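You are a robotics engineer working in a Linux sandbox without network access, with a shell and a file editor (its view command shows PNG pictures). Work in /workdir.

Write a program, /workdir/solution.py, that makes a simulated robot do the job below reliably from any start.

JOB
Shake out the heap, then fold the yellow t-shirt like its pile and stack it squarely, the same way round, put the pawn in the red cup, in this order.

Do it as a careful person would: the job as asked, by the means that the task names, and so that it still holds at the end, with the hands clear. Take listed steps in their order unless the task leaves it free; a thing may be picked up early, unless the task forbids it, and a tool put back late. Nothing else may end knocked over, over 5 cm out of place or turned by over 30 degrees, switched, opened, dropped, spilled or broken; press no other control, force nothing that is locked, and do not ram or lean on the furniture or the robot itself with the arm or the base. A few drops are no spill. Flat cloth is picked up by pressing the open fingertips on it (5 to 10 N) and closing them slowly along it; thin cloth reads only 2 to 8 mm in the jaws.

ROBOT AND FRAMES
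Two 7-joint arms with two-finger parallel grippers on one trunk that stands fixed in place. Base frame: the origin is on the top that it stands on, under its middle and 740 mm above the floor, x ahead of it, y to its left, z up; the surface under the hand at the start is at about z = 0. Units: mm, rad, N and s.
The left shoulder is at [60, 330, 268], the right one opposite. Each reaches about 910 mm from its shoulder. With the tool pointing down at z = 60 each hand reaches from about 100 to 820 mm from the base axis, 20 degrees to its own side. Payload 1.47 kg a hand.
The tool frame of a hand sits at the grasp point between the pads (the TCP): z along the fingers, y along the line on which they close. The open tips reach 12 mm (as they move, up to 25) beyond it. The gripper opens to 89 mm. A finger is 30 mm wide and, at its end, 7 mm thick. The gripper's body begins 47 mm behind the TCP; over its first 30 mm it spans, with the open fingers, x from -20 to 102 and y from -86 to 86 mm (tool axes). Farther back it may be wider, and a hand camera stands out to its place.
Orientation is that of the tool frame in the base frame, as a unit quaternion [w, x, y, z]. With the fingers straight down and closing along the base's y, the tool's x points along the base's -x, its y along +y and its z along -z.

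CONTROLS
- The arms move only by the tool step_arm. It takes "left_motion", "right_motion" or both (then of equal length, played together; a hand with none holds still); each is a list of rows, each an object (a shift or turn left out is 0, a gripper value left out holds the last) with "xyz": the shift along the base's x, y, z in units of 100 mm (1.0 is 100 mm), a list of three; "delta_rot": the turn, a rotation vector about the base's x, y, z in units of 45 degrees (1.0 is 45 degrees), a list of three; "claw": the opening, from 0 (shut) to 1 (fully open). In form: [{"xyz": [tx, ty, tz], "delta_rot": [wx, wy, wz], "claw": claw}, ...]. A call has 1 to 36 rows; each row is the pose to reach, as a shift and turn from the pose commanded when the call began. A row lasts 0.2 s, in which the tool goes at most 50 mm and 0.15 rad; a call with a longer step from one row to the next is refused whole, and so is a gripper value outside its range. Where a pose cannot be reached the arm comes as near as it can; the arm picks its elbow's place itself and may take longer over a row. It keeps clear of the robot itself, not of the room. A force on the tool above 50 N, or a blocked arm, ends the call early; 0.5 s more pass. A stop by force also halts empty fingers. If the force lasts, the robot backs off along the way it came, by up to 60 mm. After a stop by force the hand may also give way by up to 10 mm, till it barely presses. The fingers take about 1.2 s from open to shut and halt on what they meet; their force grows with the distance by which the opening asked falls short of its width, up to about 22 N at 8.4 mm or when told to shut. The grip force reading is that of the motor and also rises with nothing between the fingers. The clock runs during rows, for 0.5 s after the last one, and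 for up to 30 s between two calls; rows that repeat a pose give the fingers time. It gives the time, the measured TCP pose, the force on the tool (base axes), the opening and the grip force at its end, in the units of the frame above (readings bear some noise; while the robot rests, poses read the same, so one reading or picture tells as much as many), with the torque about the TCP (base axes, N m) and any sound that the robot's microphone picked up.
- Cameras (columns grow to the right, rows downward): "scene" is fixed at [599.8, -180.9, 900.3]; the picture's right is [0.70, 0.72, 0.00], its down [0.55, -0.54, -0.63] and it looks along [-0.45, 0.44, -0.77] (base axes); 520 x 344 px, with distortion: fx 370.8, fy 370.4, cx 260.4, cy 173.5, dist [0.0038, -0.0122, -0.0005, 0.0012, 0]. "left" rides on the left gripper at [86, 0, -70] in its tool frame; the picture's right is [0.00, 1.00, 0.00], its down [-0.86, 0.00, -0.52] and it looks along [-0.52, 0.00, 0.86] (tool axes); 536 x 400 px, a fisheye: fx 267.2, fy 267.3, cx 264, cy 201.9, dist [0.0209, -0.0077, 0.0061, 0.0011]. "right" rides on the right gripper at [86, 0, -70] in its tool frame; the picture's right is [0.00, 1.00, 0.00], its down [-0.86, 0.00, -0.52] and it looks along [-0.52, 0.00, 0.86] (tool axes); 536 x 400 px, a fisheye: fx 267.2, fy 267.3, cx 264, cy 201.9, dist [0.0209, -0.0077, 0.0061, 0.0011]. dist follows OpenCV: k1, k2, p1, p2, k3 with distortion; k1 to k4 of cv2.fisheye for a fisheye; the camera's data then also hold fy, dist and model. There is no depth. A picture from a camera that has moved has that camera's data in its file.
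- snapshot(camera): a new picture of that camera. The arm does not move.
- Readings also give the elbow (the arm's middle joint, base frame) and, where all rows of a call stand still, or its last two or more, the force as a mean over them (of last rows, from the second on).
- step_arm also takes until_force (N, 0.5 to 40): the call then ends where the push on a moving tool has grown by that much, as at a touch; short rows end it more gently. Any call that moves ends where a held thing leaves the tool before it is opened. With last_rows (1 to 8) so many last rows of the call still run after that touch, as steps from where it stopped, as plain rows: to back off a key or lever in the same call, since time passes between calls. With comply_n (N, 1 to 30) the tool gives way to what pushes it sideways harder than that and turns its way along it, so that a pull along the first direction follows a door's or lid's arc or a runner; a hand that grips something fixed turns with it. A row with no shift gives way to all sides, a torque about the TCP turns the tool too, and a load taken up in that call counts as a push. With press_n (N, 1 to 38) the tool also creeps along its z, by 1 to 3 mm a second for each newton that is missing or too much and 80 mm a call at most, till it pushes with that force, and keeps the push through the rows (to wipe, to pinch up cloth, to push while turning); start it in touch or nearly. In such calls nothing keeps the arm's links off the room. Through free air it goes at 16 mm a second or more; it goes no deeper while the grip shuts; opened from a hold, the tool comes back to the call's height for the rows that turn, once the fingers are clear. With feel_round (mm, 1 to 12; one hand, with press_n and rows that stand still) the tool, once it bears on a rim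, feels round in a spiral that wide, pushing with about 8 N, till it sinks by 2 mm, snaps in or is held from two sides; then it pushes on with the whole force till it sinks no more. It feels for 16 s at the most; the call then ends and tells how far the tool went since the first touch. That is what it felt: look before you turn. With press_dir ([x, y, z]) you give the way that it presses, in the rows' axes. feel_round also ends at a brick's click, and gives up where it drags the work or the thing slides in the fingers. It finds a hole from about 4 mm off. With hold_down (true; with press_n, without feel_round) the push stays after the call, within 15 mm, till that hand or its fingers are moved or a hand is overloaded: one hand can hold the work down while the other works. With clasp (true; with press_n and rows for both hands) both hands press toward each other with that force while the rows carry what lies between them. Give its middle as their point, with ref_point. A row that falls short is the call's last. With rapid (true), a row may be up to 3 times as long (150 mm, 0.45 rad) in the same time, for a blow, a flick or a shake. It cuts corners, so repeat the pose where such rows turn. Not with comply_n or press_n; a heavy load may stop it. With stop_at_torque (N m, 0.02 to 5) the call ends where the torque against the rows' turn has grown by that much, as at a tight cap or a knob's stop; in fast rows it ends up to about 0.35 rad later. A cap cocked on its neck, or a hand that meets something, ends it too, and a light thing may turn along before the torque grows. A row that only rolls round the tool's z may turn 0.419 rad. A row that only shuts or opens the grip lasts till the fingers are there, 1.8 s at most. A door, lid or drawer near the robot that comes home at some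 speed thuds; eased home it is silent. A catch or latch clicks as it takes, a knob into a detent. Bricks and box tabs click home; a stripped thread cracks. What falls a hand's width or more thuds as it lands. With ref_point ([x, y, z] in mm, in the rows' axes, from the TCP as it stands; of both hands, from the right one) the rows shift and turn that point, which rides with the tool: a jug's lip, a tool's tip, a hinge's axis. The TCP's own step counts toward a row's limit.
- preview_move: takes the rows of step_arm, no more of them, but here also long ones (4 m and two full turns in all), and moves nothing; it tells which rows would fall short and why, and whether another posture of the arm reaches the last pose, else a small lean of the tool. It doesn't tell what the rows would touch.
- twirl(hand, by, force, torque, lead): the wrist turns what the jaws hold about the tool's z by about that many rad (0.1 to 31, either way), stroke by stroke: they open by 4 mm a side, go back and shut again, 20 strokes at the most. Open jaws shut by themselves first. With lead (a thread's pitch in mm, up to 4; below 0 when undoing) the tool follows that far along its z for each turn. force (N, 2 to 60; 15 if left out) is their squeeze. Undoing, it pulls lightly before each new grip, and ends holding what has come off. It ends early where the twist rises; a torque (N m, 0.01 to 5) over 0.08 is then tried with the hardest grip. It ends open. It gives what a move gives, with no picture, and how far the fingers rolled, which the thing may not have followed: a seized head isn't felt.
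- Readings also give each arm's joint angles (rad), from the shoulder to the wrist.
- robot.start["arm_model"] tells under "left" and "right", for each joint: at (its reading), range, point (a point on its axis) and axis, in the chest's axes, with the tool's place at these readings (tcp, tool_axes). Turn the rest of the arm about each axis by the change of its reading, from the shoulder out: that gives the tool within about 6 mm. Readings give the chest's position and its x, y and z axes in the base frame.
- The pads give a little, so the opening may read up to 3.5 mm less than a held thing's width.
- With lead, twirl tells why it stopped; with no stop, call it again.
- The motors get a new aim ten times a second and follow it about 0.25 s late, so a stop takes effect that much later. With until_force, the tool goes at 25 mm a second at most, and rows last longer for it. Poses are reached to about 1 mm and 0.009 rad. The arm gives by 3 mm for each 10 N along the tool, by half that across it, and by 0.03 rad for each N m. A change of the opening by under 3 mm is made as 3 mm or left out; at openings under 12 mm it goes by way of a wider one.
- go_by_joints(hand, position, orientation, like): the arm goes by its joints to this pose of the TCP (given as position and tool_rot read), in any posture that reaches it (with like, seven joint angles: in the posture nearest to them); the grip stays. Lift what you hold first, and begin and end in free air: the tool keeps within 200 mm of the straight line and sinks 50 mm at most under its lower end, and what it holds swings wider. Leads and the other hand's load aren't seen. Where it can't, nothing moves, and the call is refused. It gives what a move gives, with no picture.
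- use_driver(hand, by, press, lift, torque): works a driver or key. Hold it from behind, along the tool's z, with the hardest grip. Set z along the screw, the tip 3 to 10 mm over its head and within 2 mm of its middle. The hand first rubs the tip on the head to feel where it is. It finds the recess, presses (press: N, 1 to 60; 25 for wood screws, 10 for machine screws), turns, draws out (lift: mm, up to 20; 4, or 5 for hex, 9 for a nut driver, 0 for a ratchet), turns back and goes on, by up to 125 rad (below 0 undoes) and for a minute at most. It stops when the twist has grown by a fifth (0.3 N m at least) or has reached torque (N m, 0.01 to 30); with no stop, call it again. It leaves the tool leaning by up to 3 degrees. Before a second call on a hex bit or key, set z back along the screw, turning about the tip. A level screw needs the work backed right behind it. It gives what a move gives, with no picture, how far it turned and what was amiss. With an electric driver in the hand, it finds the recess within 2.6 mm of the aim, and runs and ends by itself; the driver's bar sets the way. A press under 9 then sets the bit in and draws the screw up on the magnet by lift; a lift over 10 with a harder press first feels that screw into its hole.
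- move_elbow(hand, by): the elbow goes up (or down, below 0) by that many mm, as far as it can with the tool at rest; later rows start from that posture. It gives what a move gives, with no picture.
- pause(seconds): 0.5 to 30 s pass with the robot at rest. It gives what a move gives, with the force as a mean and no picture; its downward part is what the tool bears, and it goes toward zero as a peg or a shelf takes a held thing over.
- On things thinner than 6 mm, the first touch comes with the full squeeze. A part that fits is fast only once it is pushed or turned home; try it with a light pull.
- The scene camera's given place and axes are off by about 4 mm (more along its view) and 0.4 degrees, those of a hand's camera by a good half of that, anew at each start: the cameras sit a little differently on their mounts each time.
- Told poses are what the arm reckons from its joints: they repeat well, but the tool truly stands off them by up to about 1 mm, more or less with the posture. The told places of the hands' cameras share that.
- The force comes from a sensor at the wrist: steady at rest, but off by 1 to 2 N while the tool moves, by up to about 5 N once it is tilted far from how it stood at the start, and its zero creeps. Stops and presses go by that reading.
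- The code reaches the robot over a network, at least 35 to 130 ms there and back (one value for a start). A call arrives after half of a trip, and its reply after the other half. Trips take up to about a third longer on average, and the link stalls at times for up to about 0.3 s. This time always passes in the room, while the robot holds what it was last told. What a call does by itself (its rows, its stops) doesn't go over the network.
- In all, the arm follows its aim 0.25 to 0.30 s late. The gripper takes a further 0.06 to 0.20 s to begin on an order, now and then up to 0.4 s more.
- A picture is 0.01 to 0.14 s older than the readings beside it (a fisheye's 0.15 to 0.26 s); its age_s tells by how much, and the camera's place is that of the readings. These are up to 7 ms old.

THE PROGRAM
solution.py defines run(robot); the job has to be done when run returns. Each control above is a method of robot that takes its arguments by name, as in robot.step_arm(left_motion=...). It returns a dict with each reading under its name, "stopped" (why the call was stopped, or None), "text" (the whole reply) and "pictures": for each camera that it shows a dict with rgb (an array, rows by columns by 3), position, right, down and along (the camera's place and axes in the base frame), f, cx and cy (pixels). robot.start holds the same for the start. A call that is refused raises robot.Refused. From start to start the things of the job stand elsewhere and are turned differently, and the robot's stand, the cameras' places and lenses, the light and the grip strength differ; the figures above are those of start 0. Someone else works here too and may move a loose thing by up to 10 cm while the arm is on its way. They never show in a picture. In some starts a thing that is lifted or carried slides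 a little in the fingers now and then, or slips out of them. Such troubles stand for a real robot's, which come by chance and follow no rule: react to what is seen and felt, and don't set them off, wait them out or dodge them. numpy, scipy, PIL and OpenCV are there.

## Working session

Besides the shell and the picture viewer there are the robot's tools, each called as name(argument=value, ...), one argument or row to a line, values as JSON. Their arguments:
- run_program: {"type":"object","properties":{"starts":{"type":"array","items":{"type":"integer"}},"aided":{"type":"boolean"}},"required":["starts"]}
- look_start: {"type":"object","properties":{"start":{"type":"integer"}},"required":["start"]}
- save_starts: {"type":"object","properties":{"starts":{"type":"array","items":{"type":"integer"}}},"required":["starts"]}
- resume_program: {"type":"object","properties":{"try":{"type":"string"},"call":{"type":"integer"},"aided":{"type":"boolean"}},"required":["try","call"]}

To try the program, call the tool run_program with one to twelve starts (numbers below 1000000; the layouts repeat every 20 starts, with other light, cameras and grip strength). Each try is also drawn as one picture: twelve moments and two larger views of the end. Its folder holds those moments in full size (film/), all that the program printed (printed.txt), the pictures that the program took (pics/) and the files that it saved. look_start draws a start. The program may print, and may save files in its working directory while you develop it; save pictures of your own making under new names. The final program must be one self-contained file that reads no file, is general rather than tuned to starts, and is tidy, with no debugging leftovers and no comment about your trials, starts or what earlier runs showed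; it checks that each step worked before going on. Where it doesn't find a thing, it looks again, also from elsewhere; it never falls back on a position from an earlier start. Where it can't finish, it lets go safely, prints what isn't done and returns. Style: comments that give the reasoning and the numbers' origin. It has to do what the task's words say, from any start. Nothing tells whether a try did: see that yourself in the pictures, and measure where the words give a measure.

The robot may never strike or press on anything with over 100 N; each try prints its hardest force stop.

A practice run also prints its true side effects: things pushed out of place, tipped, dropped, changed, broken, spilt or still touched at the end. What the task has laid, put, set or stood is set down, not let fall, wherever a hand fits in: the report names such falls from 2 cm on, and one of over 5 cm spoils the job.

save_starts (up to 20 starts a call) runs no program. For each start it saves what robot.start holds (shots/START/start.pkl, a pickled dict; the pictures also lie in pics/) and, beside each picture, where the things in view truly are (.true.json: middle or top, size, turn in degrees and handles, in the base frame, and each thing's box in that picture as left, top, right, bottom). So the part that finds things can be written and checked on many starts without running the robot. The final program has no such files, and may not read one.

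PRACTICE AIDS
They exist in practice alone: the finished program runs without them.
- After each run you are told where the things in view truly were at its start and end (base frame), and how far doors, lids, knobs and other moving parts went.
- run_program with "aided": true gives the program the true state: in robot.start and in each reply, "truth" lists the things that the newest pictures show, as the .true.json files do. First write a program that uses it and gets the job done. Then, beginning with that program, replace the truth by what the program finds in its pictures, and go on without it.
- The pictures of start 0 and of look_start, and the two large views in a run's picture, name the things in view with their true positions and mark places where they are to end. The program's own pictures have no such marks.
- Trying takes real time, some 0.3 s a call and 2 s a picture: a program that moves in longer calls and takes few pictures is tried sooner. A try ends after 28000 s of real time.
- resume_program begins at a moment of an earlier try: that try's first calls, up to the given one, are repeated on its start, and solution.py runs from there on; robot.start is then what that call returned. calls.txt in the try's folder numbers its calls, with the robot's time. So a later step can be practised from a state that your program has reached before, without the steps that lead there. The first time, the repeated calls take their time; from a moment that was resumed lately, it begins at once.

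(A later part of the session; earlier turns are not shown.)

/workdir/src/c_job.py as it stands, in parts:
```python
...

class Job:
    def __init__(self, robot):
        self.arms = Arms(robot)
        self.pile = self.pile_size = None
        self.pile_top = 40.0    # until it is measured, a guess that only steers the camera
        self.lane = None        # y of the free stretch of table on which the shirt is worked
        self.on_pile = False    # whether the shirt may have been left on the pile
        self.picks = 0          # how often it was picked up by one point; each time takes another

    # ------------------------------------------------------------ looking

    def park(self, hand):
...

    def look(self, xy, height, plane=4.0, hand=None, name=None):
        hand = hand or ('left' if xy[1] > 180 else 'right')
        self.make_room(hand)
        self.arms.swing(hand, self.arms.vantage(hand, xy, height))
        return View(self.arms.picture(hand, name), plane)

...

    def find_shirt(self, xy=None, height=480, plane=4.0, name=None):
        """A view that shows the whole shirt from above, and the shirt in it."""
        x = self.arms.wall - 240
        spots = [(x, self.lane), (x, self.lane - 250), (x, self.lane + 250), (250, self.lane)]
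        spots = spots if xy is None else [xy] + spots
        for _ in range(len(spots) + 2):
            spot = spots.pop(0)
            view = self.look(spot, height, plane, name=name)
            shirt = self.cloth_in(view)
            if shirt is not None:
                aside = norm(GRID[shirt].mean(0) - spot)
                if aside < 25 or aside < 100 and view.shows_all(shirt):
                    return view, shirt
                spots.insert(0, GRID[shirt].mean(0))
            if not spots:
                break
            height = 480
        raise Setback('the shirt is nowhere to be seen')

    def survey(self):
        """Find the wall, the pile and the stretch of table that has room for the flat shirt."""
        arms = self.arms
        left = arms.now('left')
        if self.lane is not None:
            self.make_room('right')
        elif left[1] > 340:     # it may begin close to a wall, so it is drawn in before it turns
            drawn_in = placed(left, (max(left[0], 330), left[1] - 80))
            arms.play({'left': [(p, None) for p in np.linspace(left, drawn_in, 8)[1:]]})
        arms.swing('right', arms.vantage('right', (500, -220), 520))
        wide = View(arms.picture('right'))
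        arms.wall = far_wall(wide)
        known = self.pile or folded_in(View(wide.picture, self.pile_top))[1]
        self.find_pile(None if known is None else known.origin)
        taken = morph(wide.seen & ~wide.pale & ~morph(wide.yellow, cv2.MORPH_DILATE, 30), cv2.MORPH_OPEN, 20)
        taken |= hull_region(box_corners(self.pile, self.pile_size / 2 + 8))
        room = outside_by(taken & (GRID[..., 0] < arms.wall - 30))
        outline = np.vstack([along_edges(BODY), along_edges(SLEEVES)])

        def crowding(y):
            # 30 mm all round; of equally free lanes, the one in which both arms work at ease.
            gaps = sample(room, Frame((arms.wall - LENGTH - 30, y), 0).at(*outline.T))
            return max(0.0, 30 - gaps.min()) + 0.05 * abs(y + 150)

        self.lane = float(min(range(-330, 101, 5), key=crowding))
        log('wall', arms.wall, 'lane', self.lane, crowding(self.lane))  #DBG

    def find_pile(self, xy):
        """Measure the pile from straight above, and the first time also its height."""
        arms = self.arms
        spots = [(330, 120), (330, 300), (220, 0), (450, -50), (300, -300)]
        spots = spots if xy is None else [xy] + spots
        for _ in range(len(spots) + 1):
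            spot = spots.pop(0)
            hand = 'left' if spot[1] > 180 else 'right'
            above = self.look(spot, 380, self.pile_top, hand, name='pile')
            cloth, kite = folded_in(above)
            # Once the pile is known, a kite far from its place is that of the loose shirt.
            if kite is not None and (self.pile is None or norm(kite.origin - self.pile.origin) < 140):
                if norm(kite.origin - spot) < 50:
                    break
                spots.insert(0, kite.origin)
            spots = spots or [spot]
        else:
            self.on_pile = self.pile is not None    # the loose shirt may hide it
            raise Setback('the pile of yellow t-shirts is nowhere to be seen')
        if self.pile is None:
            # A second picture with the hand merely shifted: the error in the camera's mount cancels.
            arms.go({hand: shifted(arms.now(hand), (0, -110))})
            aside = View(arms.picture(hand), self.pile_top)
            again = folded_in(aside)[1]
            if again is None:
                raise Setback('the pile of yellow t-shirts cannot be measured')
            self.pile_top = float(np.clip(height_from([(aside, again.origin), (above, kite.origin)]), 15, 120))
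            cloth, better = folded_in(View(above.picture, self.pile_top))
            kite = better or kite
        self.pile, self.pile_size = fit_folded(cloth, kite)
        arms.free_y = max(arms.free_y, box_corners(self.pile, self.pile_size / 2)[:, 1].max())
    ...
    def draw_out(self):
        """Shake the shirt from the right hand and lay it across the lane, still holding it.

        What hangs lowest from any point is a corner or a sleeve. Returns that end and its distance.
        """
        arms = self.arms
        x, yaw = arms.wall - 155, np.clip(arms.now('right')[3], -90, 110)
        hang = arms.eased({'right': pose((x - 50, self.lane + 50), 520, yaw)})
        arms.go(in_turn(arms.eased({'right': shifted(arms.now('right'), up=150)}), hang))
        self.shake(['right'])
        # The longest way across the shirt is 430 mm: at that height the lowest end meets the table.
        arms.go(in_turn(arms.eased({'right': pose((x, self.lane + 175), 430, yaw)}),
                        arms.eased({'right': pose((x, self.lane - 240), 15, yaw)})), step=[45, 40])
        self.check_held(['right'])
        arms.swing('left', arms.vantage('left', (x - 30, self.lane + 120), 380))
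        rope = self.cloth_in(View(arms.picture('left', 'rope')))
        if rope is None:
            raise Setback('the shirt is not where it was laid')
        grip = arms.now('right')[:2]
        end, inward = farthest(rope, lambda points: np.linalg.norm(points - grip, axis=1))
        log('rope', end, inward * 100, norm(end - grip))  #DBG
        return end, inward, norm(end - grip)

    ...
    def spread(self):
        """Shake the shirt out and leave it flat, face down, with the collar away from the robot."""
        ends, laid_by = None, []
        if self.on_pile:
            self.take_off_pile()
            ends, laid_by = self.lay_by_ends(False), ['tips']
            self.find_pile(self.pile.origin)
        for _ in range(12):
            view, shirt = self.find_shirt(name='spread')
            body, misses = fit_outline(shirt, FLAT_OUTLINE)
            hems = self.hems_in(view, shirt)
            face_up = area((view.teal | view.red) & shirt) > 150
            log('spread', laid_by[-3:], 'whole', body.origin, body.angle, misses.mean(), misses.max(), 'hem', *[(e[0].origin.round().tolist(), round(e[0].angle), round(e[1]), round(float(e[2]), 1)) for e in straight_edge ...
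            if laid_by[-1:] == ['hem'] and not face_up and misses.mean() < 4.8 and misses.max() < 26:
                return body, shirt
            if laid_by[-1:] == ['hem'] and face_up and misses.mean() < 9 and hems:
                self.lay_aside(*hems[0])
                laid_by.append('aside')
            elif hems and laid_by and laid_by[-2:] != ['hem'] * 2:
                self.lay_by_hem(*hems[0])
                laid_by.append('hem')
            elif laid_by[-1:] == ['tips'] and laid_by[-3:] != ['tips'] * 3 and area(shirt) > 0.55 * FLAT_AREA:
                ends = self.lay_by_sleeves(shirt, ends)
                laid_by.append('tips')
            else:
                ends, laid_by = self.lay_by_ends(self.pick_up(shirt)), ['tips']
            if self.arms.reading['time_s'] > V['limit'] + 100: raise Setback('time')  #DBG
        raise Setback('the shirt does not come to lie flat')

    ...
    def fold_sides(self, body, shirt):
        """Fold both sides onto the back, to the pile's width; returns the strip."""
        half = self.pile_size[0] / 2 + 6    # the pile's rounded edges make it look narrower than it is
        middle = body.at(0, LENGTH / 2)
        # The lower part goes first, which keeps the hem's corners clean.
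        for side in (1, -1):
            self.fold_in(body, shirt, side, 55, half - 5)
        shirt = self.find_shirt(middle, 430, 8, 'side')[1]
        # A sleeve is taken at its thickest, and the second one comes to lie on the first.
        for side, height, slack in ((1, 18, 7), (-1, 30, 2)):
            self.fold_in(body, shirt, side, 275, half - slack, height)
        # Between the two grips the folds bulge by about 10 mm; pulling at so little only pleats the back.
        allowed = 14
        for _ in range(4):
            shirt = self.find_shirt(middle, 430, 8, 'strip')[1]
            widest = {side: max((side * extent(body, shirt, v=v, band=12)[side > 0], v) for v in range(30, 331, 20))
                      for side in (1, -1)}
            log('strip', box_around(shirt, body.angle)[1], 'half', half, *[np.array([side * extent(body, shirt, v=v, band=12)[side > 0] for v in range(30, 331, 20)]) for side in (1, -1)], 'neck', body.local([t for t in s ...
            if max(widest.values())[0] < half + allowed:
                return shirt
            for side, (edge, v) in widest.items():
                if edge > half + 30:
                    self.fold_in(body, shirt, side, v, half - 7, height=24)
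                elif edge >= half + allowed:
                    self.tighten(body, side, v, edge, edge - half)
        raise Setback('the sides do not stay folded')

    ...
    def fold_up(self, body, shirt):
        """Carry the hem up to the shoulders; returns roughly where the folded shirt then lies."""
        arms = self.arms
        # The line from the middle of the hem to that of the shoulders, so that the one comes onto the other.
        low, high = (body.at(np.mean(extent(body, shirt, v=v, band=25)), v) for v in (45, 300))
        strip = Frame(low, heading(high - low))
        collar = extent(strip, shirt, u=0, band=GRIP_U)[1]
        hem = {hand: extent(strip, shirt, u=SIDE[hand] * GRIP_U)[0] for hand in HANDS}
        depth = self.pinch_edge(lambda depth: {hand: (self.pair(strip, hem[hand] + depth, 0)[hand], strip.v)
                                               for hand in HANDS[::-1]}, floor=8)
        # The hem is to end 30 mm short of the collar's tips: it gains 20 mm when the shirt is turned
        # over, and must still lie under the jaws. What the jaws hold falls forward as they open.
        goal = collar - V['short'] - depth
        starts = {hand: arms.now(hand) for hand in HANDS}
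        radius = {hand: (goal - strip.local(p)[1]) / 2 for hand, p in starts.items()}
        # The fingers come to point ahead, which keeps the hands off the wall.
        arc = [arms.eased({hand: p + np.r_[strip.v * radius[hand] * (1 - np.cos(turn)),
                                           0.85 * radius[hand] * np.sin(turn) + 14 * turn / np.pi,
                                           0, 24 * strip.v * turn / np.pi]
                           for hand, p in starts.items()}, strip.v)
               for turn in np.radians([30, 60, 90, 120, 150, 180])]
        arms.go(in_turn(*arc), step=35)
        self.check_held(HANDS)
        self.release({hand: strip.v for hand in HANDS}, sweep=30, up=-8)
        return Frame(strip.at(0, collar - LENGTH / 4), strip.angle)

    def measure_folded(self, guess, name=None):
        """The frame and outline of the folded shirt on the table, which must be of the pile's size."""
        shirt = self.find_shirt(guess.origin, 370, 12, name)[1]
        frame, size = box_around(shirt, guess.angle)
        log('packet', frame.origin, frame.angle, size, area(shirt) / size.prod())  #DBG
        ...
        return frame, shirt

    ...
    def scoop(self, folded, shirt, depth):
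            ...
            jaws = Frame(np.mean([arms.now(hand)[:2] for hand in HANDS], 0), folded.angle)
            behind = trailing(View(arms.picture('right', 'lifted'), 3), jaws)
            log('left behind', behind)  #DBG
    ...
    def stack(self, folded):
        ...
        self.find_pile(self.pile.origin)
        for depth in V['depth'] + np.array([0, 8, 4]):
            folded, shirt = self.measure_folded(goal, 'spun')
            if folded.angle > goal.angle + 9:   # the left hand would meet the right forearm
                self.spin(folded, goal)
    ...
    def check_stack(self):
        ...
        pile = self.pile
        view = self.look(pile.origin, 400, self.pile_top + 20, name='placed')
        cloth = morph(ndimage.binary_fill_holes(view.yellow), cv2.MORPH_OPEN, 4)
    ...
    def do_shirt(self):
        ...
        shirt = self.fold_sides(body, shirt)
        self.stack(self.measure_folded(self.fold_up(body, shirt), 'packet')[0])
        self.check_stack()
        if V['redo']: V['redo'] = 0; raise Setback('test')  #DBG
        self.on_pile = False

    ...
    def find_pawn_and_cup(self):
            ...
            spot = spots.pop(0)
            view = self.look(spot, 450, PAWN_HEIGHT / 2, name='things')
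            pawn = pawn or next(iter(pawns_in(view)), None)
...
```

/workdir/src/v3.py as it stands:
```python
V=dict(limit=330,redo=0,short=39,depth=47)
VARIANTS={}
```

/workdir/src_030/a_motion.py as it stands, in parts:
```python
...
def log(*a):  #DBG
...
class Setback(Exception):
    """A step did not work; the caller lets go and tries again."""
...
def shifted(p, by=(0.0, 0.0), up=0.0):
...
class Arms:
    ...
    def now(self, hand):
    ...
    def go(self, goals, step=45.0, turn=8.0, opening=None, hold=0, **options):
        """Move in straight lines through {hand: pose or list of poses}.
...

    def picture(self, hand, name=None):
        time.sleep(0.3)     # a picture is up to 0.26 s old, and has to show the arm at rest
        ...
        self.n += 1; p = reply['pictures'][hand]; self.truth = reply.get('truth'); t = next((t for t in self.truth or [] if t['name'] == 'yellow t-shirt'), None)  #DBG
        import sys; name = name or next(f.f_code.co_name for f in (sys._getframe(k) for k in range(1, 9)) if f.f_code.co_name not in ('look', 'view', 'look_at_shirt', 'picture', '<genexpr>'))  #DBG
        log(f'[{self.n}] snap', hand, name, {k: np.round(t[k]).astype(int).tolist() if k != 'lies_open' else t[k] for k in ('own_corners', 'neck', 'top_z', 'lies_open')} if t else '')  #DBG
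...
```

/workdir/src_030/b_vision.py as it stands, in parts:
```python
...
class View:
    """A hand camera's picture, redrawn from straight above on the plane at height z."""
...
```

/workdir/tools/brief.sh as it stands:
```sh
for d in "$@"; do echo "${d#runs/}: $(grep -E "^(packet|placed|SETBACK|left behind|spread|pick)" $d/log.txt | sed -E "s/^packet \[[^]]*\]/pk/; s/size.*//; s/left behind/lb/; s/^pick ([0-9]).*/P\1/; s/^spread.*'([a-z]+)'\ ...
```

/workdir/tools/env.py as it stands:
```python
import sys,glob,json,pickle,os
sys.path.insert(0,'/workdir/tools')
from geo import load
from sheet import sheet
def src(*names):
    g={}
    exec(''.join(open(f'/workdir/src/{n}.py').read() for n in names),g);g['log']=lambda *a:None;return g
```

```bash
cd /workdir && python3 - <<'E'
def edit(p,pairs):
    s=open(p).read()
    for a,b in pairs:
        assert s.count(a)==1,(s.count(a),a)
        s=s.replace(a,b)
    open(p,'w').write(s)
edit('src/a_motion.py',[
("def picture(self, hand, name=None):","def picture(self, hand):"),
("""import sys; name = name or next(f.f_code.co_name for f in (sys._getframe(k) for k in range(1, 9)) if f.f_code.co_name not in ('look', 'view', 'look_at_shirt', 'picture', '<genexpr>'))  #DBG""",
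 """import sys; name = next(f.f_code.co_name for f in (sys._getframe(k) for k in range(1, 9)) if f.f_code.co_name not in ('look', 'find_shirt', 'picture', '<genexpr>')); name = {'draw_out': 'rope', 'scoop': 'lifted', 'fold_sides': 'strip', 'measure_folded': 'packet', 'find_pile': 'pile', 'check_stack': 'placed', 'find_pawn_and_cup': 'things'}.get(name, name)  #DBG"""),
])
edit('src/c_job.py',[
("def look(self, xy, height, plane=4.0, hand=None, name=None):\n        hand = hand or ('left' if xy[1] > 180 else 'right')",
 "def look(self, xy, height, plane=4.0):\n        hand = hand_for(xy)"),
("View(self.arms.picture(hand, name), plane)","View(self.arms.picture(hand), plane)"),
("def find_shirt(self, xy=None, height=480, plane=4.0, name=None):","def find_shirt(self, xy=None, height=480, plane=4.0):"),
("self.look(spot, height, plane, name=name)","self.look(spot, height, plane)"),
("""            hand = 'left' if spot[1] > 180 else 'right'
            above = self.look(spot, 380, self.pile_top, hand, name='pile')""","""            above = self.look(spot, 380, self.pile_top)"""),
("""            arms.go({hand: shifted(arms.now(hand), (0, -110))})
            aside""","""            hand = hand_for(spot)
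            arms.go({hand: shifted(arms.now(hand), (0, -110))})
            aside"""),
("arms.picture('left', 'rope')","arms.picture('left')"),
("self.find_shirt(name='spread')","self.find_shirt()"),
("self.find_shirt(middle, 430, 8, 'side')","self.find_shirt(middle, 430, 8)"),
("self.find_shirt(middle, 430, 8, 'strip')","self.find_shirt(middle, 430, 8)"),
("def measure_folded(self, guess, name=None):","def measure_folded(self, guess):"),
("370, 12, name)[1]","370, 12)[1]"),
("arms.picture('right', 'lifted')","arms.picture('right')"),
("""            folded, shirt = self.measure_folded(goal, 'spun')
            if""","""            folded, shirt = self.measure_folded(goal)
            if"""),
("self.measure_folded(goal, 'spun')","self.measure_folded(goal)"),
("self.pile_top + 20, name='placed')","self.pile_top + 20)"),
("self.measure_folded(self.fold_up(body, shirt), 'packet')[0]","self.measure_folded(self.fold_up(body, shirt))[0]"),
("PAWN_HEIGHT / 2, name='things')","PAWN_HEIGHT / 2)"),
("""

class Job:
""","""

def hand_for(xy):
    \"\"\"The hand whose camera serves a place.\"\"\"
    return 'left' if xy[1] > 180 else 'right'


class Job:
"""),
("""        # The hem is to end 30 mm short of the collar's tips: it gains""","""        # The hem is to end 39 mm short of the collar's tips: it gains"""),
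("goal = collar - V['short'] - depth","goal = collar - 39 - depth"),
("for depth in V['depth'] + np.array([0, 8, 4]):","for depth in (47, 55, 51):"),
("        if V['redo']: V['redo'] = 0; raise Setback('test')  #DBG\n",""),
])
E
cat > tools/final.py <<'E'
# builds the clean solution.py from src/
import ast,re,sys
s='\n'.join(open(f'/workdir/src/{n}.py').read().strip('\n')+'\n\n' for n in('a_motion','b_vision','c_job'))
s=''.join(l for l in s.splitlines(True) if not l.rstrip().endswith('#DBG')).rstrip('\n')+'\n'
ast.parse(s)
for w in('log(','V[','json','start_no','truth','DBG','open('):
    assert w not in s,w
open(sys.argv[1] if len(sys.argv)>1 else '/workdir/solution.py','w').write(s)
print(len(s.splitlines()),'lines, longest',max(map(len,s.splitlines())))
E
python3 tools/final.py /tmp/final.py; grep -n "name" /tmp/final.py; awk 'length>120{print FILENAME": "FNR": "length}' /tmp/final.py
echo "V=dict(limit=400)
VARIANTS={}" > src/v3.py
python3 tools/mk.py src/a_motion.py src/b_vision.py src/v3.py src/c_job.py && python3 -c "import solution" && python3 tools/t_hems.py runs/030_start16
```

```text
runs/030_start16/v042_spread.png [([368.0, -89.0], -5, 279)] -> [([369.0, -79.0], -5, 260)] 0.03
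runs/030_start16/v058_spread.png [([369.0, -86.0], -5, 276)] -> [([370.0, -77.0], -5, 257)] 0.03
8
Traceback (most recent call last):
  File "/workdir/tools/final.py", line 7, in <module>
    assert w not in s,w
           ^^^^^^^^^^
AssertionError: log(
grep: /tmp/final.py: No such file or directory
awk: fatal: cannot open file `/tmp/final.py' for reading: No such file or directory
```

```bash
cd /workdir && sed -i "s/for w in('log(',/for w in(' log(',/" tools/final.py && python3 tools/final.py /tmp/final.py; grep -n "name" /tmp/final.py; awk 'length>120{print FNR": "length}' /tmp/final.py | tr '\n' ' '
```

```text
1500 lines, longest 129
458: 126 637: 122 1084: 122 1183: 124 1285: 122 1327: 127 1374: 129 1382: 129 1386: 129 
```

run_program(
  starts=[60,61,64,65,67,68,70,72,73,76,79,66],
  aided=true,
)

```text
start 60: the program ran to its end; ended at 418 s after 217 calls; force stops 0; side effects: none; picture: runs/031_start60/film.png
truly, at the start (base frame, mm): yellow t-shirt middle [369.0, 13.0, 35.0], its own corners (two of the hem, then the upper outer ends) [[468.0, 31.0, 2.0], [381.0, 50.0, 2.0], [291.0, 76.0, 6.0], [407.0, -79.0, 1.0]], the middle of its top edge [273.0, -24.0, 8.0], 22% lying open; pawn middle [217.0, 608.0, 23.0], turned -74.0 degrees; red cup middle [342.0, 625.0, 29.0], turned -106.0 degrees; folded yellow t-shirt middle [399.0, 292.0, 30.0], turned -66.0 degrees; folded yellow t-shirt middle [396.0, 287.0, 10.0], turned -69.0 degrees
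truly, at the end (base frame, mm): yellow t-shirt middle [396.0, 267.0, 64.0], its own corners (two of the hem, then the upper outer ends) [[378.0, 286.0, 42.0], [485.0, 297.0, 51.0], [377.0, 289.0, 75.0], [360.0, 289.0, 42.0]], the middle of its top edge [489.0, 326.0, 42.0], 24% lying open; pawn middle [346.0, 624.0, 27.0], turned -87.0 degrees; red cup middle [342.0, 625.0, 29.0], turned -106.0 degrees; folded green shorts middle [296.0, -337.0, 23.0], turned -89.0 degrees; reel holder middle [310.0, -500.0, 22.0], turned 0.0 degrees; black cord reel middle [402.0, -580.0, 21.0], turned -90.0 degrees; folded green shorts middle [283.0, -347.0, 7.0], turned -91.0 degrees; red cord reel middle [341.0, -580.0, 21.0], turned -90.0 degrees; folded yellow t-shirt middle [399.0, 292.0, 30.0], turned -66.0 degrees; orange cord reel middle [279.0, -580.0, 21.0], turned -90.0 degrees; green shorts middle [575.0, -591.0, 22.0], its own corners (two of the hem, then the upper outer ends) [[552.0, -647.0, 2.0], [557.0, -538.0, 1.0], [580.0, -544.0, 15.0], [602.0, -552.0, 1.0]], the middle of its top edge [560.0, -505.0, 24.0], 28% lying open; folded yellow t-shirt middle [396.0, 287.0, 10.0], turned -69.0 degrees; white cord reel middle [218.0, -580.0, 21.0], turned -90.0 degrees

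start 61: the program ran to its end; ended at 308 s after 163 calls; force stops 0; side effects: none; picture: runs/031_start61/film.png
truly, at the start (base frame, mm): yellow t-shirt middle [319.0, -237.0, 35.0], its own corners (two of the hem, then the upper outer ends) [[418.0, -219.0, 2.0], [331.0, -200.0, 2.0], [241.0, -174.0, 6.0], [357.0, -329.0, 1.0]], the middle of its top edge [223.0, -274.0, 8.0], 22% lying open; pawn middle [277.0, 366.0, 23.0], turned -62.0 degrees; red cup middle [367.0, 285.0, 29.0], turned -105.0 degrees; folded yellow t-shirt middle [211.0, 98.0, 30.0], turned -102.0 degrees; folded yellow t-shirt middle [202.0, 92.0, 10.0], turned -104.0 degrees
truly, at the end (base frame, mm): yellow t-shirt middle [187.0, 96.0, 61.0], its own corners (two of the hem, then the upper outer ends) [[145.0, 200.0, 44.0], [273.0, 64.0, 51.0], [177.0, 53.0, 56.0], [171.0, 149.0, 65.0]], the middle of its top edge [295.0, 82.0, 42.0], 25% lying open; pawn middle [365.0, 286.0, 27.0], turned -61.0 degrees; red cup middle [367.0, 285.0, 29.0], turned -105.0 degrees; folded yellow t-shirt middle [211.0, 98.0, 30.0], turned -102.0 degrees; folded yellow t-shirt middle [202.0, 92.0, 10.0], turned -104.0 degrees

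start 64: the program ran to its end; ended at 284 s after 139 calls; force stops 0; side effects: none; picture: runs/031_start64/film.png
truly, at the start (base frame, mm): yellow t-shirt middle [371.0, -193.0, 35.0], its own corners (two of the hem, then the upper outer ends) [[272.0, -211.0, 2.0], [359.0, -230.0, 2.0], [449.0, -256.0, 6.0], [333.0, -101.0, 1.0]], the middle of its top edge [467.0, -156.0, 8.0], 23% lying open; pawn middle [201.0, 392.0, 23.0], turned -56.0 degrees; red cup middle [322.0, 367.0, 29.0], turned -107.0 degrees; folded yellow t-shirt middle [428.0, 140.0, 30.0], turned -105.0 degrees; folded yellow t-shirt middle [418.0, 134.0, 10.0], turned -108.0 degrees
truly, at the end (base frame, mm): yellow t-shirt middle [425.0, 142.0, 55.0], its own corners (two of the hem, then the upper outer ends) [[527.0, 155.0, 52.0], [501.0, 97.0, 50.0], [405.0, 95.0, 57.0], [434.0, 186.0, 61.0]], the middle of its top edge [501.0, 89.0, 54.0], 26% lying open; pawn middle [323.0, 372.0, 27.0], turned -114.0 degrees; red cup middle [322.0, 367.0, 29.0], turned -107.0 degrees; folded yellow t-shirt middle [428.0, 140.0, 30.0], turned -105.0 degrees; folded yellow t-shirt middle [418.0, 134.0, 10.0], turned -108.0 degrees

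start 65: the program ran to its end; ended at 598 s after 495 calls; force stops 0; side effects: none; picture: runs/031_start65/film.png
truly, at the start (base frame, mm): yellow t-shirt middle [319.0, -237.0, 35.0], its own corners (two of the hem, then the upper outer ends) [[418.0, -219.0, 2.0], [331.0, -200.0, 2.0], [241.0, -174.0, 6.0], [357.0, -329.0, 1.0]], the middle of its top edge [223.0, -274.0, 8.0], 22% lying open; pawn middle [157.0, 268.0, 23.0], turned -67.0 degrees; red cup middle [321.0, 273.0, 29.0], turned -110.0 degrees; folded yellow t-shirt middle [274.0, 69.0, 30.0], turned -75.0 degrees; folded yellow t-shirt middle [270.0, 64.0, 10.0], turned -78.0 degrees
truly, at the end (base frame, mm): yellow t-shirt middle [256.0, 64.0, 54.0], its own corners (two of the hem, then the upper outer ends) [[320.0, 97.0, 49.0], [345.0, 64.0, 50.0], [262.0, 32.0, 57.0], [237.0, 107.0, 59.0]], the middle of its top edge [352.0, 85.0, 53.0], 26% lying open; pawn middle [183.0, 306.0, 12.0], turned -10.0 degrees; red cup middle [321.0, 273.0, 29.0], turned -110.0 degrees; folded yellow t-shirt middle [274.0, 69.0, 30.0], turned -75.0 degrees; folded yellow t-shirt middle [270.0, 64.0, 10.0], turned -78.0 degrees; folded green shorts middle [246.0, -587.0, 23.0], turned -89.0 degrees; folded green shorts middle [233.0, -597.0, 7.0], turned -91.0 degrees
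Not done: the pawn is not in the red cup (the pawn is out of reach).

start 67: the program ran to its end; ended at 477 s after 235 calls; force stops 0; side effects: none; picture: runs/031_start67/film.png
truly, at the start (base frame, mm): yellow t-shirt middle [319.0, -237.0, 35.0], its own corners (two of the hem, then the upper outer ends) [[418.0, -219.0, 2.0], [331.0, -200.0, 2.0], [241.0, -174.0, 6.0], [357.0, -329.0, 1.0]], the middle of its top edge [223.0, -274.0, 8.0], 22% lying open; pawn middle [175.0, 244.0, 23.0], turned -78.0 degrees; red cup middle [272.0, 350.0, 29.0], turned -122.0 degrees; folded yellow t-shirt middle [345.0, 107.0, 30.0], turned -78.0 degrees; folded yellow t-shirt middle [340.0, 103.0, 10.0], turned -80.0 degrees
truly, at the end (base frame, mm): yellow t-shirt middle [339.0, 106.0, 55.0], its own corners (two of the hem, then the upper outer ends) [[400.0, 151.0, 54.0], [420.0, 77.0, 55.0], [335.0, 64.0, 46.0], [329.0, 144.0, 52.0]], the middle of its top edge [440.0, 115.0, 42.0], 27% lying open; pawn middle [274.0, 361.0, 27.0], turned -93.0 degrees; red cup middle [272.0, 350.0, 29.0], turned -122.0 degrees; folded yellow t-shirt middle [346.0, 108.0, 30.0], turned -78.0 degrees; folded yellow t-shirt middle [341.0, 103.0, 10.0], turned -80.0 degrees

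start 68: the program ran to its end; ended at 328 s after 169 calls; force stops 0; side effects: none; picture: runs/031_start68/film.png
truly, at the start (base frame, mm): yellow t-shirt middle [319.0, -237.0, 35.0], its own corners (two of the hem, then the upper outer ends) [[418.0, -219.0, 2.0], [331.0, -200.0, 2.0], [241.0, -174.0, 6.0], [357.0, -329.0, 1.0]], the middle of its top edge [223.0, -274.0, 8.0], 22% lying open; pawn middle [161.0, 214.0, 23.0], turned -65.0 degrees; red cup middle [281.0, 384.0, 29.0], turned -64.0 degrees; folded yellow t-shirt middle [257.0, 69.0, 30.0], turned -99.0 degrees; folded yellow t-shirt middle [249.0, 62.0, 10.0], turned -102.0 degrees
truly, at the end (base frame, mm): yellow t-shirt middle [247.0, 75.0, 57.0], its own corners (two of the hem, then the upper outer ends) [[344.0, 133.0, 53.0], [328.0, 4.0, 62.0], [223.0, 25.0, 66.0], [228.0, 130.0, 53.0]], the middle of its top edge [331.0, 71.0, 60.0], 27% lying open; pawn middle [286.0, 391.0, 27.0], turned -94.0 degrees; red cup middle [281.0, 384.0, 29.0], turned -64.0 degrees; folded yellow t-shirt middle [257.0, 69.0, 30.0], turned -99.0 degrees; folded yellow t-shirt middle [249.0, 62.0, 10.0], turned -102.0 degrees

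start 70: the program ran to its end; ended at 318 s after 164 calls; force stops 0; side effects: none; picture: runs/031_start70/film.png
truly, at the start (base frame, mm): yellow t-shirt middle [319.0, -237.0, 35.0], its own corners (two of the hem, then the upper outer ends) [[418.0, -219.0, 2.0], [331.0, -200.0, 2.0], [241.0, -174.0, 6.0], [357.0, -329.0, 1.0]], the middle of its top edge [223.0, -274.0, 8.0], 22% lying open; pawn middle [170.0, 366.0, 23.0], turned -97.0 degrees; red cup middle [354.0, 343.0, 29.0], turned -96.0 degrees; folded yellow t-shirt middle [350.0, 10.0, 30.0], turned -99.0 degrees; folded yellow t-shirt middle [342.0, 4.0, 10.0], turned -101.0 degrees
truly, at the end (base frame, mm): yellow t-shirt middle [350.0, 4.0, 56.0], its own corners (two of the hem, then the upper outer ends) [[445.0, 21.0, 59.0], [432.0, -38.0, 62.0], [352.0, -30.0, 60.0], [364.0, 41.0, 54.0]], the middle of its top edge [445.0, -16.0, 50.0], 26% lying open; pawn middle [351.0, 345.0, 27.0], turned -141.0 degrees; red cup middle [354.0, 343.0, 29.0], turned -96.0 degrees; folded yellow t-shirt middle [350.0, 10.0, 30.0], turned -98.0 degrees; folded yellow t-shirt middle [342.0, 4.0, 10.0], turned -101.0 degrees

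start 72: the program ran to its end; ended at 553 s after 284 calls; force stops 0; side effects: none; picture: runs/031_start72/film.png
truly, at the start (base frame, mm): yellow t-shirt middle [319.0, -237.0, 35.0], its own corners (two of the hem, then the upper outer ends) [[418.0, -219.0, 2.0], [331.0, -200.0, 2.0], [241.0, -174.0, 6.0], [357.0, -329.0, 1.0]], the middle of its top edge [223.0, -274.0, 8.0], 22% lying open; pawn middle [220.0, 234.0, 23.0], turned -55.0 degrees; red cup middle [367.0, 291.0, 29.0], turned -116.0 degrees; folded yellow t-shirt middle [253.0, 98.0, 30.0], turned -82.0 degrees; folded yellow t-shirt middle [249.0, 93.0, 10.0], turned -85.0 degrees
truly, at the end (base frame, mm): yellow t-shirt middle [414.0, -167.0, 7.0], its own corners (two of the hem, then the upper outer ends) [[301.0, -35.0, 3.0], [295.0, -285.0, 2.0], [487.0, -327.0, 1.0], [478.0, -2.0, 1.0]], the middle of its top edge [581.0, -163.0, 2.0], 77% lying open; pawn middle [363.0, 284.0, 27.0], turned -85.0 degrees; red cup middle [367.0, 291.0, 29.0], turned -116.0 degrees; folded yellow t-shirt middle [253.0, 98.0, 30.0], turned -82.0 degrees; folded yellow t-shirt middle [249.0, 93.0, 10.0], turned -85.0 degrees
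Not done: the yellow t-shirt is not neatly stacked on its pile (time).

start 73: the program ran to its end; ended at 627 s after 333 calls; force stops 0; side effects: none; picture: runs/031_start73/film.png
truly, at the start (base frame, mm): yellow t-shirt middle [319.0, -237.0, 35.0], its own corners (two of the hem, then the upper outer ends) [[418.0, -219.0, 2.0], [331.0, -200.0, 2.0], [241.0, -174.0, 6.0], [357.0, -329.0, 1.0]], the middle of its top edge [223.0, -274.0, 8.0], 22% lying open; pawn middle [186.0, 369.0, 23.0], turned -70.0 degrees; red cup middle [410.0, 235.0, 29.0], turned -85.0 degrees; folded yellow t-shirt middle [319.0, -10.0, 30.0], turned -64.0 degrees; folded yellow t-shirt middle [316.0, -17.0, 10.0], turned -67.0 degrees
truly, at the end (base frame, mm): yellow t-shirt middle [318.0, -17.0, 55.0], its own corners (two of the hem, then the upper outer ends) [[384.0, 59.0, 57.0], [416.0, 15.0, 60.0], [270.0, -16.0, 46.0], [288.0, 20.0, 68.0]], the middle of its top edge [404.0, 11.0, 57.0], 26% lying open; pawn middle [412.0, 239.0, 27.0], turned -161.0 degrees; red cup middle [410.0, 235.0, 29.0], turned -85.0 degrees; folded yellow t-shirt middle [318.0, -9.0, 30.0], turned -64.0 degrees; folded yellow t-shirt middle [315.0, -16.0, 10.0], turned -67.0 degrees
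Not done: the yellow t-shirt is not neatly stacked on its pile (the shirt lies askew on the pile).

start 76: the program ran to its end; ended at 570 s after 279 calls; force stops 0; side effects: none; picture: runs/031_start76/film.png
truly, at the start (base frame, mm): yellow t-shirt middle [371.0, 7.0, 35.0], its own corners (two of the hem, then the upper outer ends) [[272.0, -11.0, 2.0], [359.0, -30.0, 2.0], [449.0, -56.0, 6.0], [333.0, 99.0, 1.0]], the middle of its top edge [467.0, 44.0, 8.0], 23% lying open; pawn middle [173.0, 604.0, 23.0], turned -95.0 degrees; red cup middle [342.0, 578.0, 29.0], turned -69.0 degrees; folded yellow t-shirt middle [396.0, 312.0, 30.0], turned -97.0 degrees; folded yellow t-shirt middle [389.0, 306.0, 10.0], turned -100.0 degrees
truly, at the end (base frame, mm): yellow t-shirt middle [521.0, -47.0, 5.0], its own corners (two of the hem, then the upper outer ends) [[322.0, -189.0, 7.0], [326.0, 81.0, 11.0], [603.0, 160.0, 7.0], [644.0, -160.0, 17.0]], the middle of its top edge [686.0, -44.0, 3.0], 88% lying open; pawn middle [342.0, 578.0, 27.0], turned -94.0 degrees; red cup middle [342.0, 578.0, 29.0], turned -69.0 degrees; folded yellow t-shirt middle [396.0, 312.0, 30.0], turned -97.0 degrees; folded yellow t-shirt middle [389.0, 306.0, 10.0], turned -100.0 degrees; folded green shorts middle [296.0, -337.0, 23.0], turned -89.0 degrees; reel holder middle [310.0, -500.0, 22.0], turned 0.0 degrees; black cord reel middle [402.0, -580.0, 21.0], turned -90.0 degrees; folded green shorts middle [283.0, -347.0, 7.0], turned -91.0 degrees; red cord reel middle [341.0, -580.0, 21.0], turned -90.0 degrees; orange cord reel middle [279.0, -580.0, 21.0], turned -90.0 degrees; green shorts middle [575.0, -591.0, 22.0], its own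 corners (two of the hem, then the upper outer ends) [[552.0, -647.0, 2.0], [557.0, -538.0, 1.0], [580.0, -544.0, 15.0], [602.0, -552.0, 1.0]], the middle of its top edge [560.0, -505.0, 24.0], 28% lying open; white cord reel middle [218.0, -580.0, 21.0], turned -90.0 degrees
Not done: the yellow t-shirt is not neatly stacked on its pile (time).

start 79: the program ran to its end; ended at 597 s after 312 calls; force stops 0; side effects: none; picture: runs/031_start79/film.png
truly, at the start (base frame, mm): yellow t-shirt middle [321.0, -243.0, 35.0], its own corners (two of the hem, then the upper outer ends) [[222.0, -261.0, 2.0], [309.0, -280.0, 2.0], [399.0, -306.0, 6.0], [283.0, -151.0, 1.0]], the middle of its top edge [417.0, -206.0, 8.0], 23% lying open; pawn middle [171.0, 217.0, 23.0], turned -120.0 degrees; red cup middle [288.0, 240.0, 29.0], turned -97.0 degrees; folded yellow t-shirt middle [330.0, -2.0, 30.0], turned -109.0 degrees; folded yellow t-shirt middle [318.0, -8.0, 10.0], turned -112.0 degrees
truly, at the end (base frame, mm): yellow t-shirt middle [537.0, -320.0, 9.0], its own corners (two of the hem, then the upper outer ends) [[498.0, -328.0, 2.0], [576.0, -469.0, 37.0], [417.0, -480.0, 5.0], [566.0, -72.0, 9.0]], the middle of its top edge [431.0, -244.0, 3.0], 52% lying open; pawn middle [287.0, 240.0, 27.0], turned -134.0 degrees; red cup middle [288.0, 240.0, 29.0], turned -97.0 degrees; folded yellow t-shirt middle [330.0, -2.0, 30.0], turned -109.0 degrees; folded yellow t-shirt middle [318.0, -8.0, 10.0], turned -112.0 degrees
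Not done: the yellow t-shirt is not neatly stacked on its pile (time).

start 66: the program ran to its end; ended at 274 s after 143 calls; force stops 0; side effects: none; picture: runs/031_start66/film.png
truly, at the start (base frame, mm): yellow t-shirt middle [371.0, 7.0, 35.0], its own corners (two of the hem, then the upper outer ends) [[272.0, -11.0, 2.0], [359.0, -30.0, 2.0], [449.0, -56.0, 6.0], [333.0, 99.0, 1.0]], the middle of its top edge [467.0, 44.0, 8.0], 23% lying open; pawn middle [183.0, 604.0, 23.0], turned -109.0 degrees; red cup middle [457.0, 555.0, 29.0], turned -122.0 degrees; folded yellow t-shirt middle [390.0, 278.0, 30.0], turned -68.0 degrees; folded yellow t-shirt middle [387.0, 273.0, 10.0], turned -71.0 degrees
truly, at the end (base frame, mm): yellow t-shirt middle [393.0, 275.0, 55.0], its own corners (two of the hem, then the upper outer ends) [[468.0, 315.0, 57.0], [483.0, 262.0, 58.0], [419.0, 239.0, 50.0], [369.0, 302.0, 48.0]], the middle of its top edge [484.0, 294.0, 55.0], 26% lying open; pawn middle [456.0, 557.0, 27.0], turned -123.0 degrees; red cup middle [457.0, 555.0, 29.0], turned -122.0 degrees; folded yellow t-shirt middle [390.0, 278.0, 30.0], turned -68.0 degrees; folded green shorts middle [297.0, -337.0, 23.0], turned -89.0 degrees; folded yellow t-shirt middle [387.0, 273.0, 10.0], turned -71.0 degrees; reel holder middle [310.0, -500.0, 22.0], turned 0.0 degrees; black cord reel middle [402.0, -580.0, 21.0], turned -90.0 degrees; folded green shorts middle [283.0, -347.0, 7.0], turned -91.0 degrees; red cord reel middle [341.0, -580.0, 21.0], turned -90.0 degrees; orange cord reel middle [279.0, -580.0, 21.0], turned -90.0 degrees; green shorts middle [575.0, -591.0, 22.0], its own corners (two of the hem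, then the upper outer ends) [[552.0, -647.0, 2.0], [557.0, -538.0, 1.0], [580.0, -544.0, 15.0], [602.0, -552.0, 1.0]], the middle of its top edge [560.0, -505.0, 24.0], 28% lying open; white cord reel middle [218.0, -580.0, 21.0], turned -90.0 degrees
```

```bash
cd /workdir && bash tools/brief.sh runs/031_start*; python3 tools/t_placed.py runs/031_start*
```

```text
031_start60: S|P0|tips(14,636)|tips(18,0)|tips(20,364)|P1|tips(9,0)|hem(3,0)|pk 1.25 [182,207] 0.84|pk 50.36 [178,207] 0.85|lb 17.66|placed [-93,-101] [80,101] [-4,13] 1.01 |
031_start61: S|P0|tips(14,644)|tips(20,12)|hem(2,0)|pk 1.22 [185,206] 0.82|pk 45.91 [182,206] 0.83|lb -0.0|placed [-94,-112] [89,97] [4,5] 7.95 |
031_start64: S|P0|tips(16,0)|hem(3,0)|pk 1.3 [196,204] 0.82|pk 43.09 [192,201] 0.84|lb 9.38|placed [-82,-93] [95,95] [-6,6] -6.35 |
031_start65: S|P0|tips(14,584)|tips(20,24)|hem(2,0)|pk -1.27 [198,206] 0.8|pk 45.0 [192,204] 0.82|lb 3.46|placed [-93,-103] [96,86] [3,-7] -0.8 |SETBACK stopped in row 6 (right hand): the held thing left the tool; t|SETBACK the pawn is out of reach|SETBACK the pawn is out of reach|SETBACK the pawn is out of reach|SETBACK the pawn is out of reach|SETBACK the pawn is out of reach|SETBACK the pawn is out of reach|SETBACK the pawn is out of reach|
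031_start66: S|P0|tips(18,0)|hem(3,0)|pk -7.77 [196,204] 0.8|pk 50.19 [194,201] 0.82|lb 18.06|placed [-90,-90] [98,101] [-4,14] -5.46 |
031_start67: S|P0|tips(14,652)|tips(19,0)|hem(5,0)|hem(6,0)|P1|tips(17,636)|tips(19,0)|hem(4,0)|pk -4.86 [185,207] 0.84|pk 45.88 [182,205] 0.85|lb 5.21|placed [-86,-91] [90,109] [-5,12] -0.19 |
031_start68: S|P0|tips(15,636)|tips(20,4)|hem(4,0)|pk 5.44 [203,195] 0.79|pk 45.0 [206,192] 0.79|lb -0.0|placed [-97,-97] [98,101] [11,-13] 1.3 |
031_start70: S|P0|tips(14,636)|tips(19,16)|hem(2,0)|pk -2.49 [198,209] 0.79|pk 45.0 [193,206] 0.82|lb 10.0|placed [-96,-90] [91,107] [-6,10] 0.78 |
031_start72: S|P0|tips(16,584)|tips(21,0)|hem(2,0)|pk -0.0 [202,204] 0.78|SETBACK the fold is not neat|S|P1|tips(25,32)|tips(24,28)|hem(9,0)|hem(7,0)|P2|tips(17,224)|SETBACK time|
031_start73: S|P0|tips(15,660)|tips(18,16)|hem(2,0)|pk -0.83 [198,206] 0.84|pk 34.16 [192,205] 0.85|lb 7.49|placed [-93,-104] [104,91] [9,-2] -5.4 |SETBACK the shirt sticks out over the pile|tips(16,652)|tips(19,0)|hem(3,0)|pk -0.0 [184,194] 0.82|pk 35.84 [186,191] 0.8|lb 3.26|placed [-91,-90] [92,100] [-19,2] 2.71 |SETBACK the shirt lies askew on the pile|
031_start76: S|P0|tips(17,0)|hem(4,0)|pk -7.28 [211,196] 0.77|SETBACK the fold is not neat|S|P1|tips(13,0)|hem(9,0)|hem(10,0)|P2|tips(23,0)|tips(20,0)|hem(4,560)|aside(33,0)|SETBACK time|
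031_start79: S|P0|tips(16,0)|hem(3,0)|pk -5.08 [199,206] 0.79|pk 39.64 [196,207] 0.8|lb 60.44|pk 45.0 [199,199] 0.78|lb 72.37|pk 40.79 [196,202] 0.75|SETBACK the fold is not neat|S|P1|tips(17,324)|hem(2,572)|aside(35,0)|hem(5,0)|hem(5,0)|P2|SETBACK time|
031_start60/v198_placed.json c [-22 -13] z 64.0 top 99.0 near [[-84, -82], [66, -64]] far [[-82, 83], [53, 94]] neck [-6 96] 0.24
031_start61/v143_placed.json c [ -7 -23] z 61.0 top 90.0 near [[-99, -81], [86, -86]] far [[-63, 91], [70, 81]] neck [ 2 85] 0.25
031_start64/v119_placed.json c [ 1 -3] z 55.0 top 81.0 near [[-80, -84], [85, -76]] far [[-77, 84], [90, 90]] neck [-30  84] 0.26
031_start65/v141_placed.json c [  0 -19] z 54.0 top 79.0 near [[-94, -90], [82, -93]] far [[-81, 74], [64, 78]] neck [-5 79] 0.26
031_start66/v125_placed.json c [-4  2] z 55.0 top 83.0 near [[-96, -79], [92, -67]] far [[-86, 91], [56, 97]] neck [-20  93] 0.26
031_start67/v215_placed.json c [-1 -7] z 55.0 top 83.0 near [[-91, -79], [81, -90]] far [[-70, 98], [73, 82]] neck [-13  93] 0.27
031_start68/v149_placed.json c [  4 -11] z 57.0 top 80.0 near [[-103, -66], [85, -92]] far [[-52, 104], [105, 75]] neck [14 73] 0.27
031_start70/v143_placed.json c [-6  1] z 56.0 top 85.0 near [[-99, -72], [91, -70]] far [[-77, 92], [77, 91]] neck [-13  98] 0.26
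031_start73/v156_placed.json c [  2 -11] z 55.0 top 75.0 near [[-85, -98], [99, -78]] far [[-98, 68], [76, 96]] neck [-7 79] 0.29
031_start73/v311_placed.json c [-7 -4] z 55.0 top 81.0 near [[-88, -84], [92, -70]] far [[-80, 101], [69, 93]] neck [-20  86] 0.26
[ -2.2  -9.  -92.2 -81.7  85.7 -77.  -78.3  91.2  71.5  90.4  -9.9  85.8]
[ 7.   7.7  7.1  8.5  8.5 10.5 11.9 11.1 14.6  7.4 11.7  7.8]
```

```bash
cd /workdir && cat tools/t_placed.py; python3 tools/onpile.py /tmp/p.png 4 62 runs/031_start*/v*_placed.png
```

```text
import sys,json,glob,numpy as np
rows=[]
for d in sys.argv[1:]:
    for f in sorted(glob.glob(d+'/v*placed.json')):
        j=json.load(open(f)); t=j['truth']
        if not t: continue
        P=[x for x in j['all'] if x['name'].startswith('folded y')]
        p=max(P,key=lambda x:x['centre'][2]); a=np.radians(p['yaw']+90)
        V=np.array([np.cos(a),np.sin(a)]);U=np.array([-V[1],V[0]])
        loc=lambda q:np.array([(np.array(q)[:2]-p['centre'][:2])@U,(np.array(q)[:2]-p['centre'][:2])@V])
        c=np.array([loc(q) for q in t['corners']]); c=c[np.lexsort((c[:,0],c[:,1]>0))]
        print(f[5:].ljust(28),'c',loc(t['centre']).round().astype(int),'z',t['centre'][2],'top',t['top_z'],'near',c[:2].round().astype(int).tolist(),'far',c[2:].round().astype(int).tolist(),'neck',loc(t['neck']).round().astype(int),t['lies_open'])
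        rows.append(np.r_[loc(t['centre']),c.ravel(),loc(t['neck'])])
print(np.median(rows,0).round(1)); print(np.std(rows,0).round(1))
```

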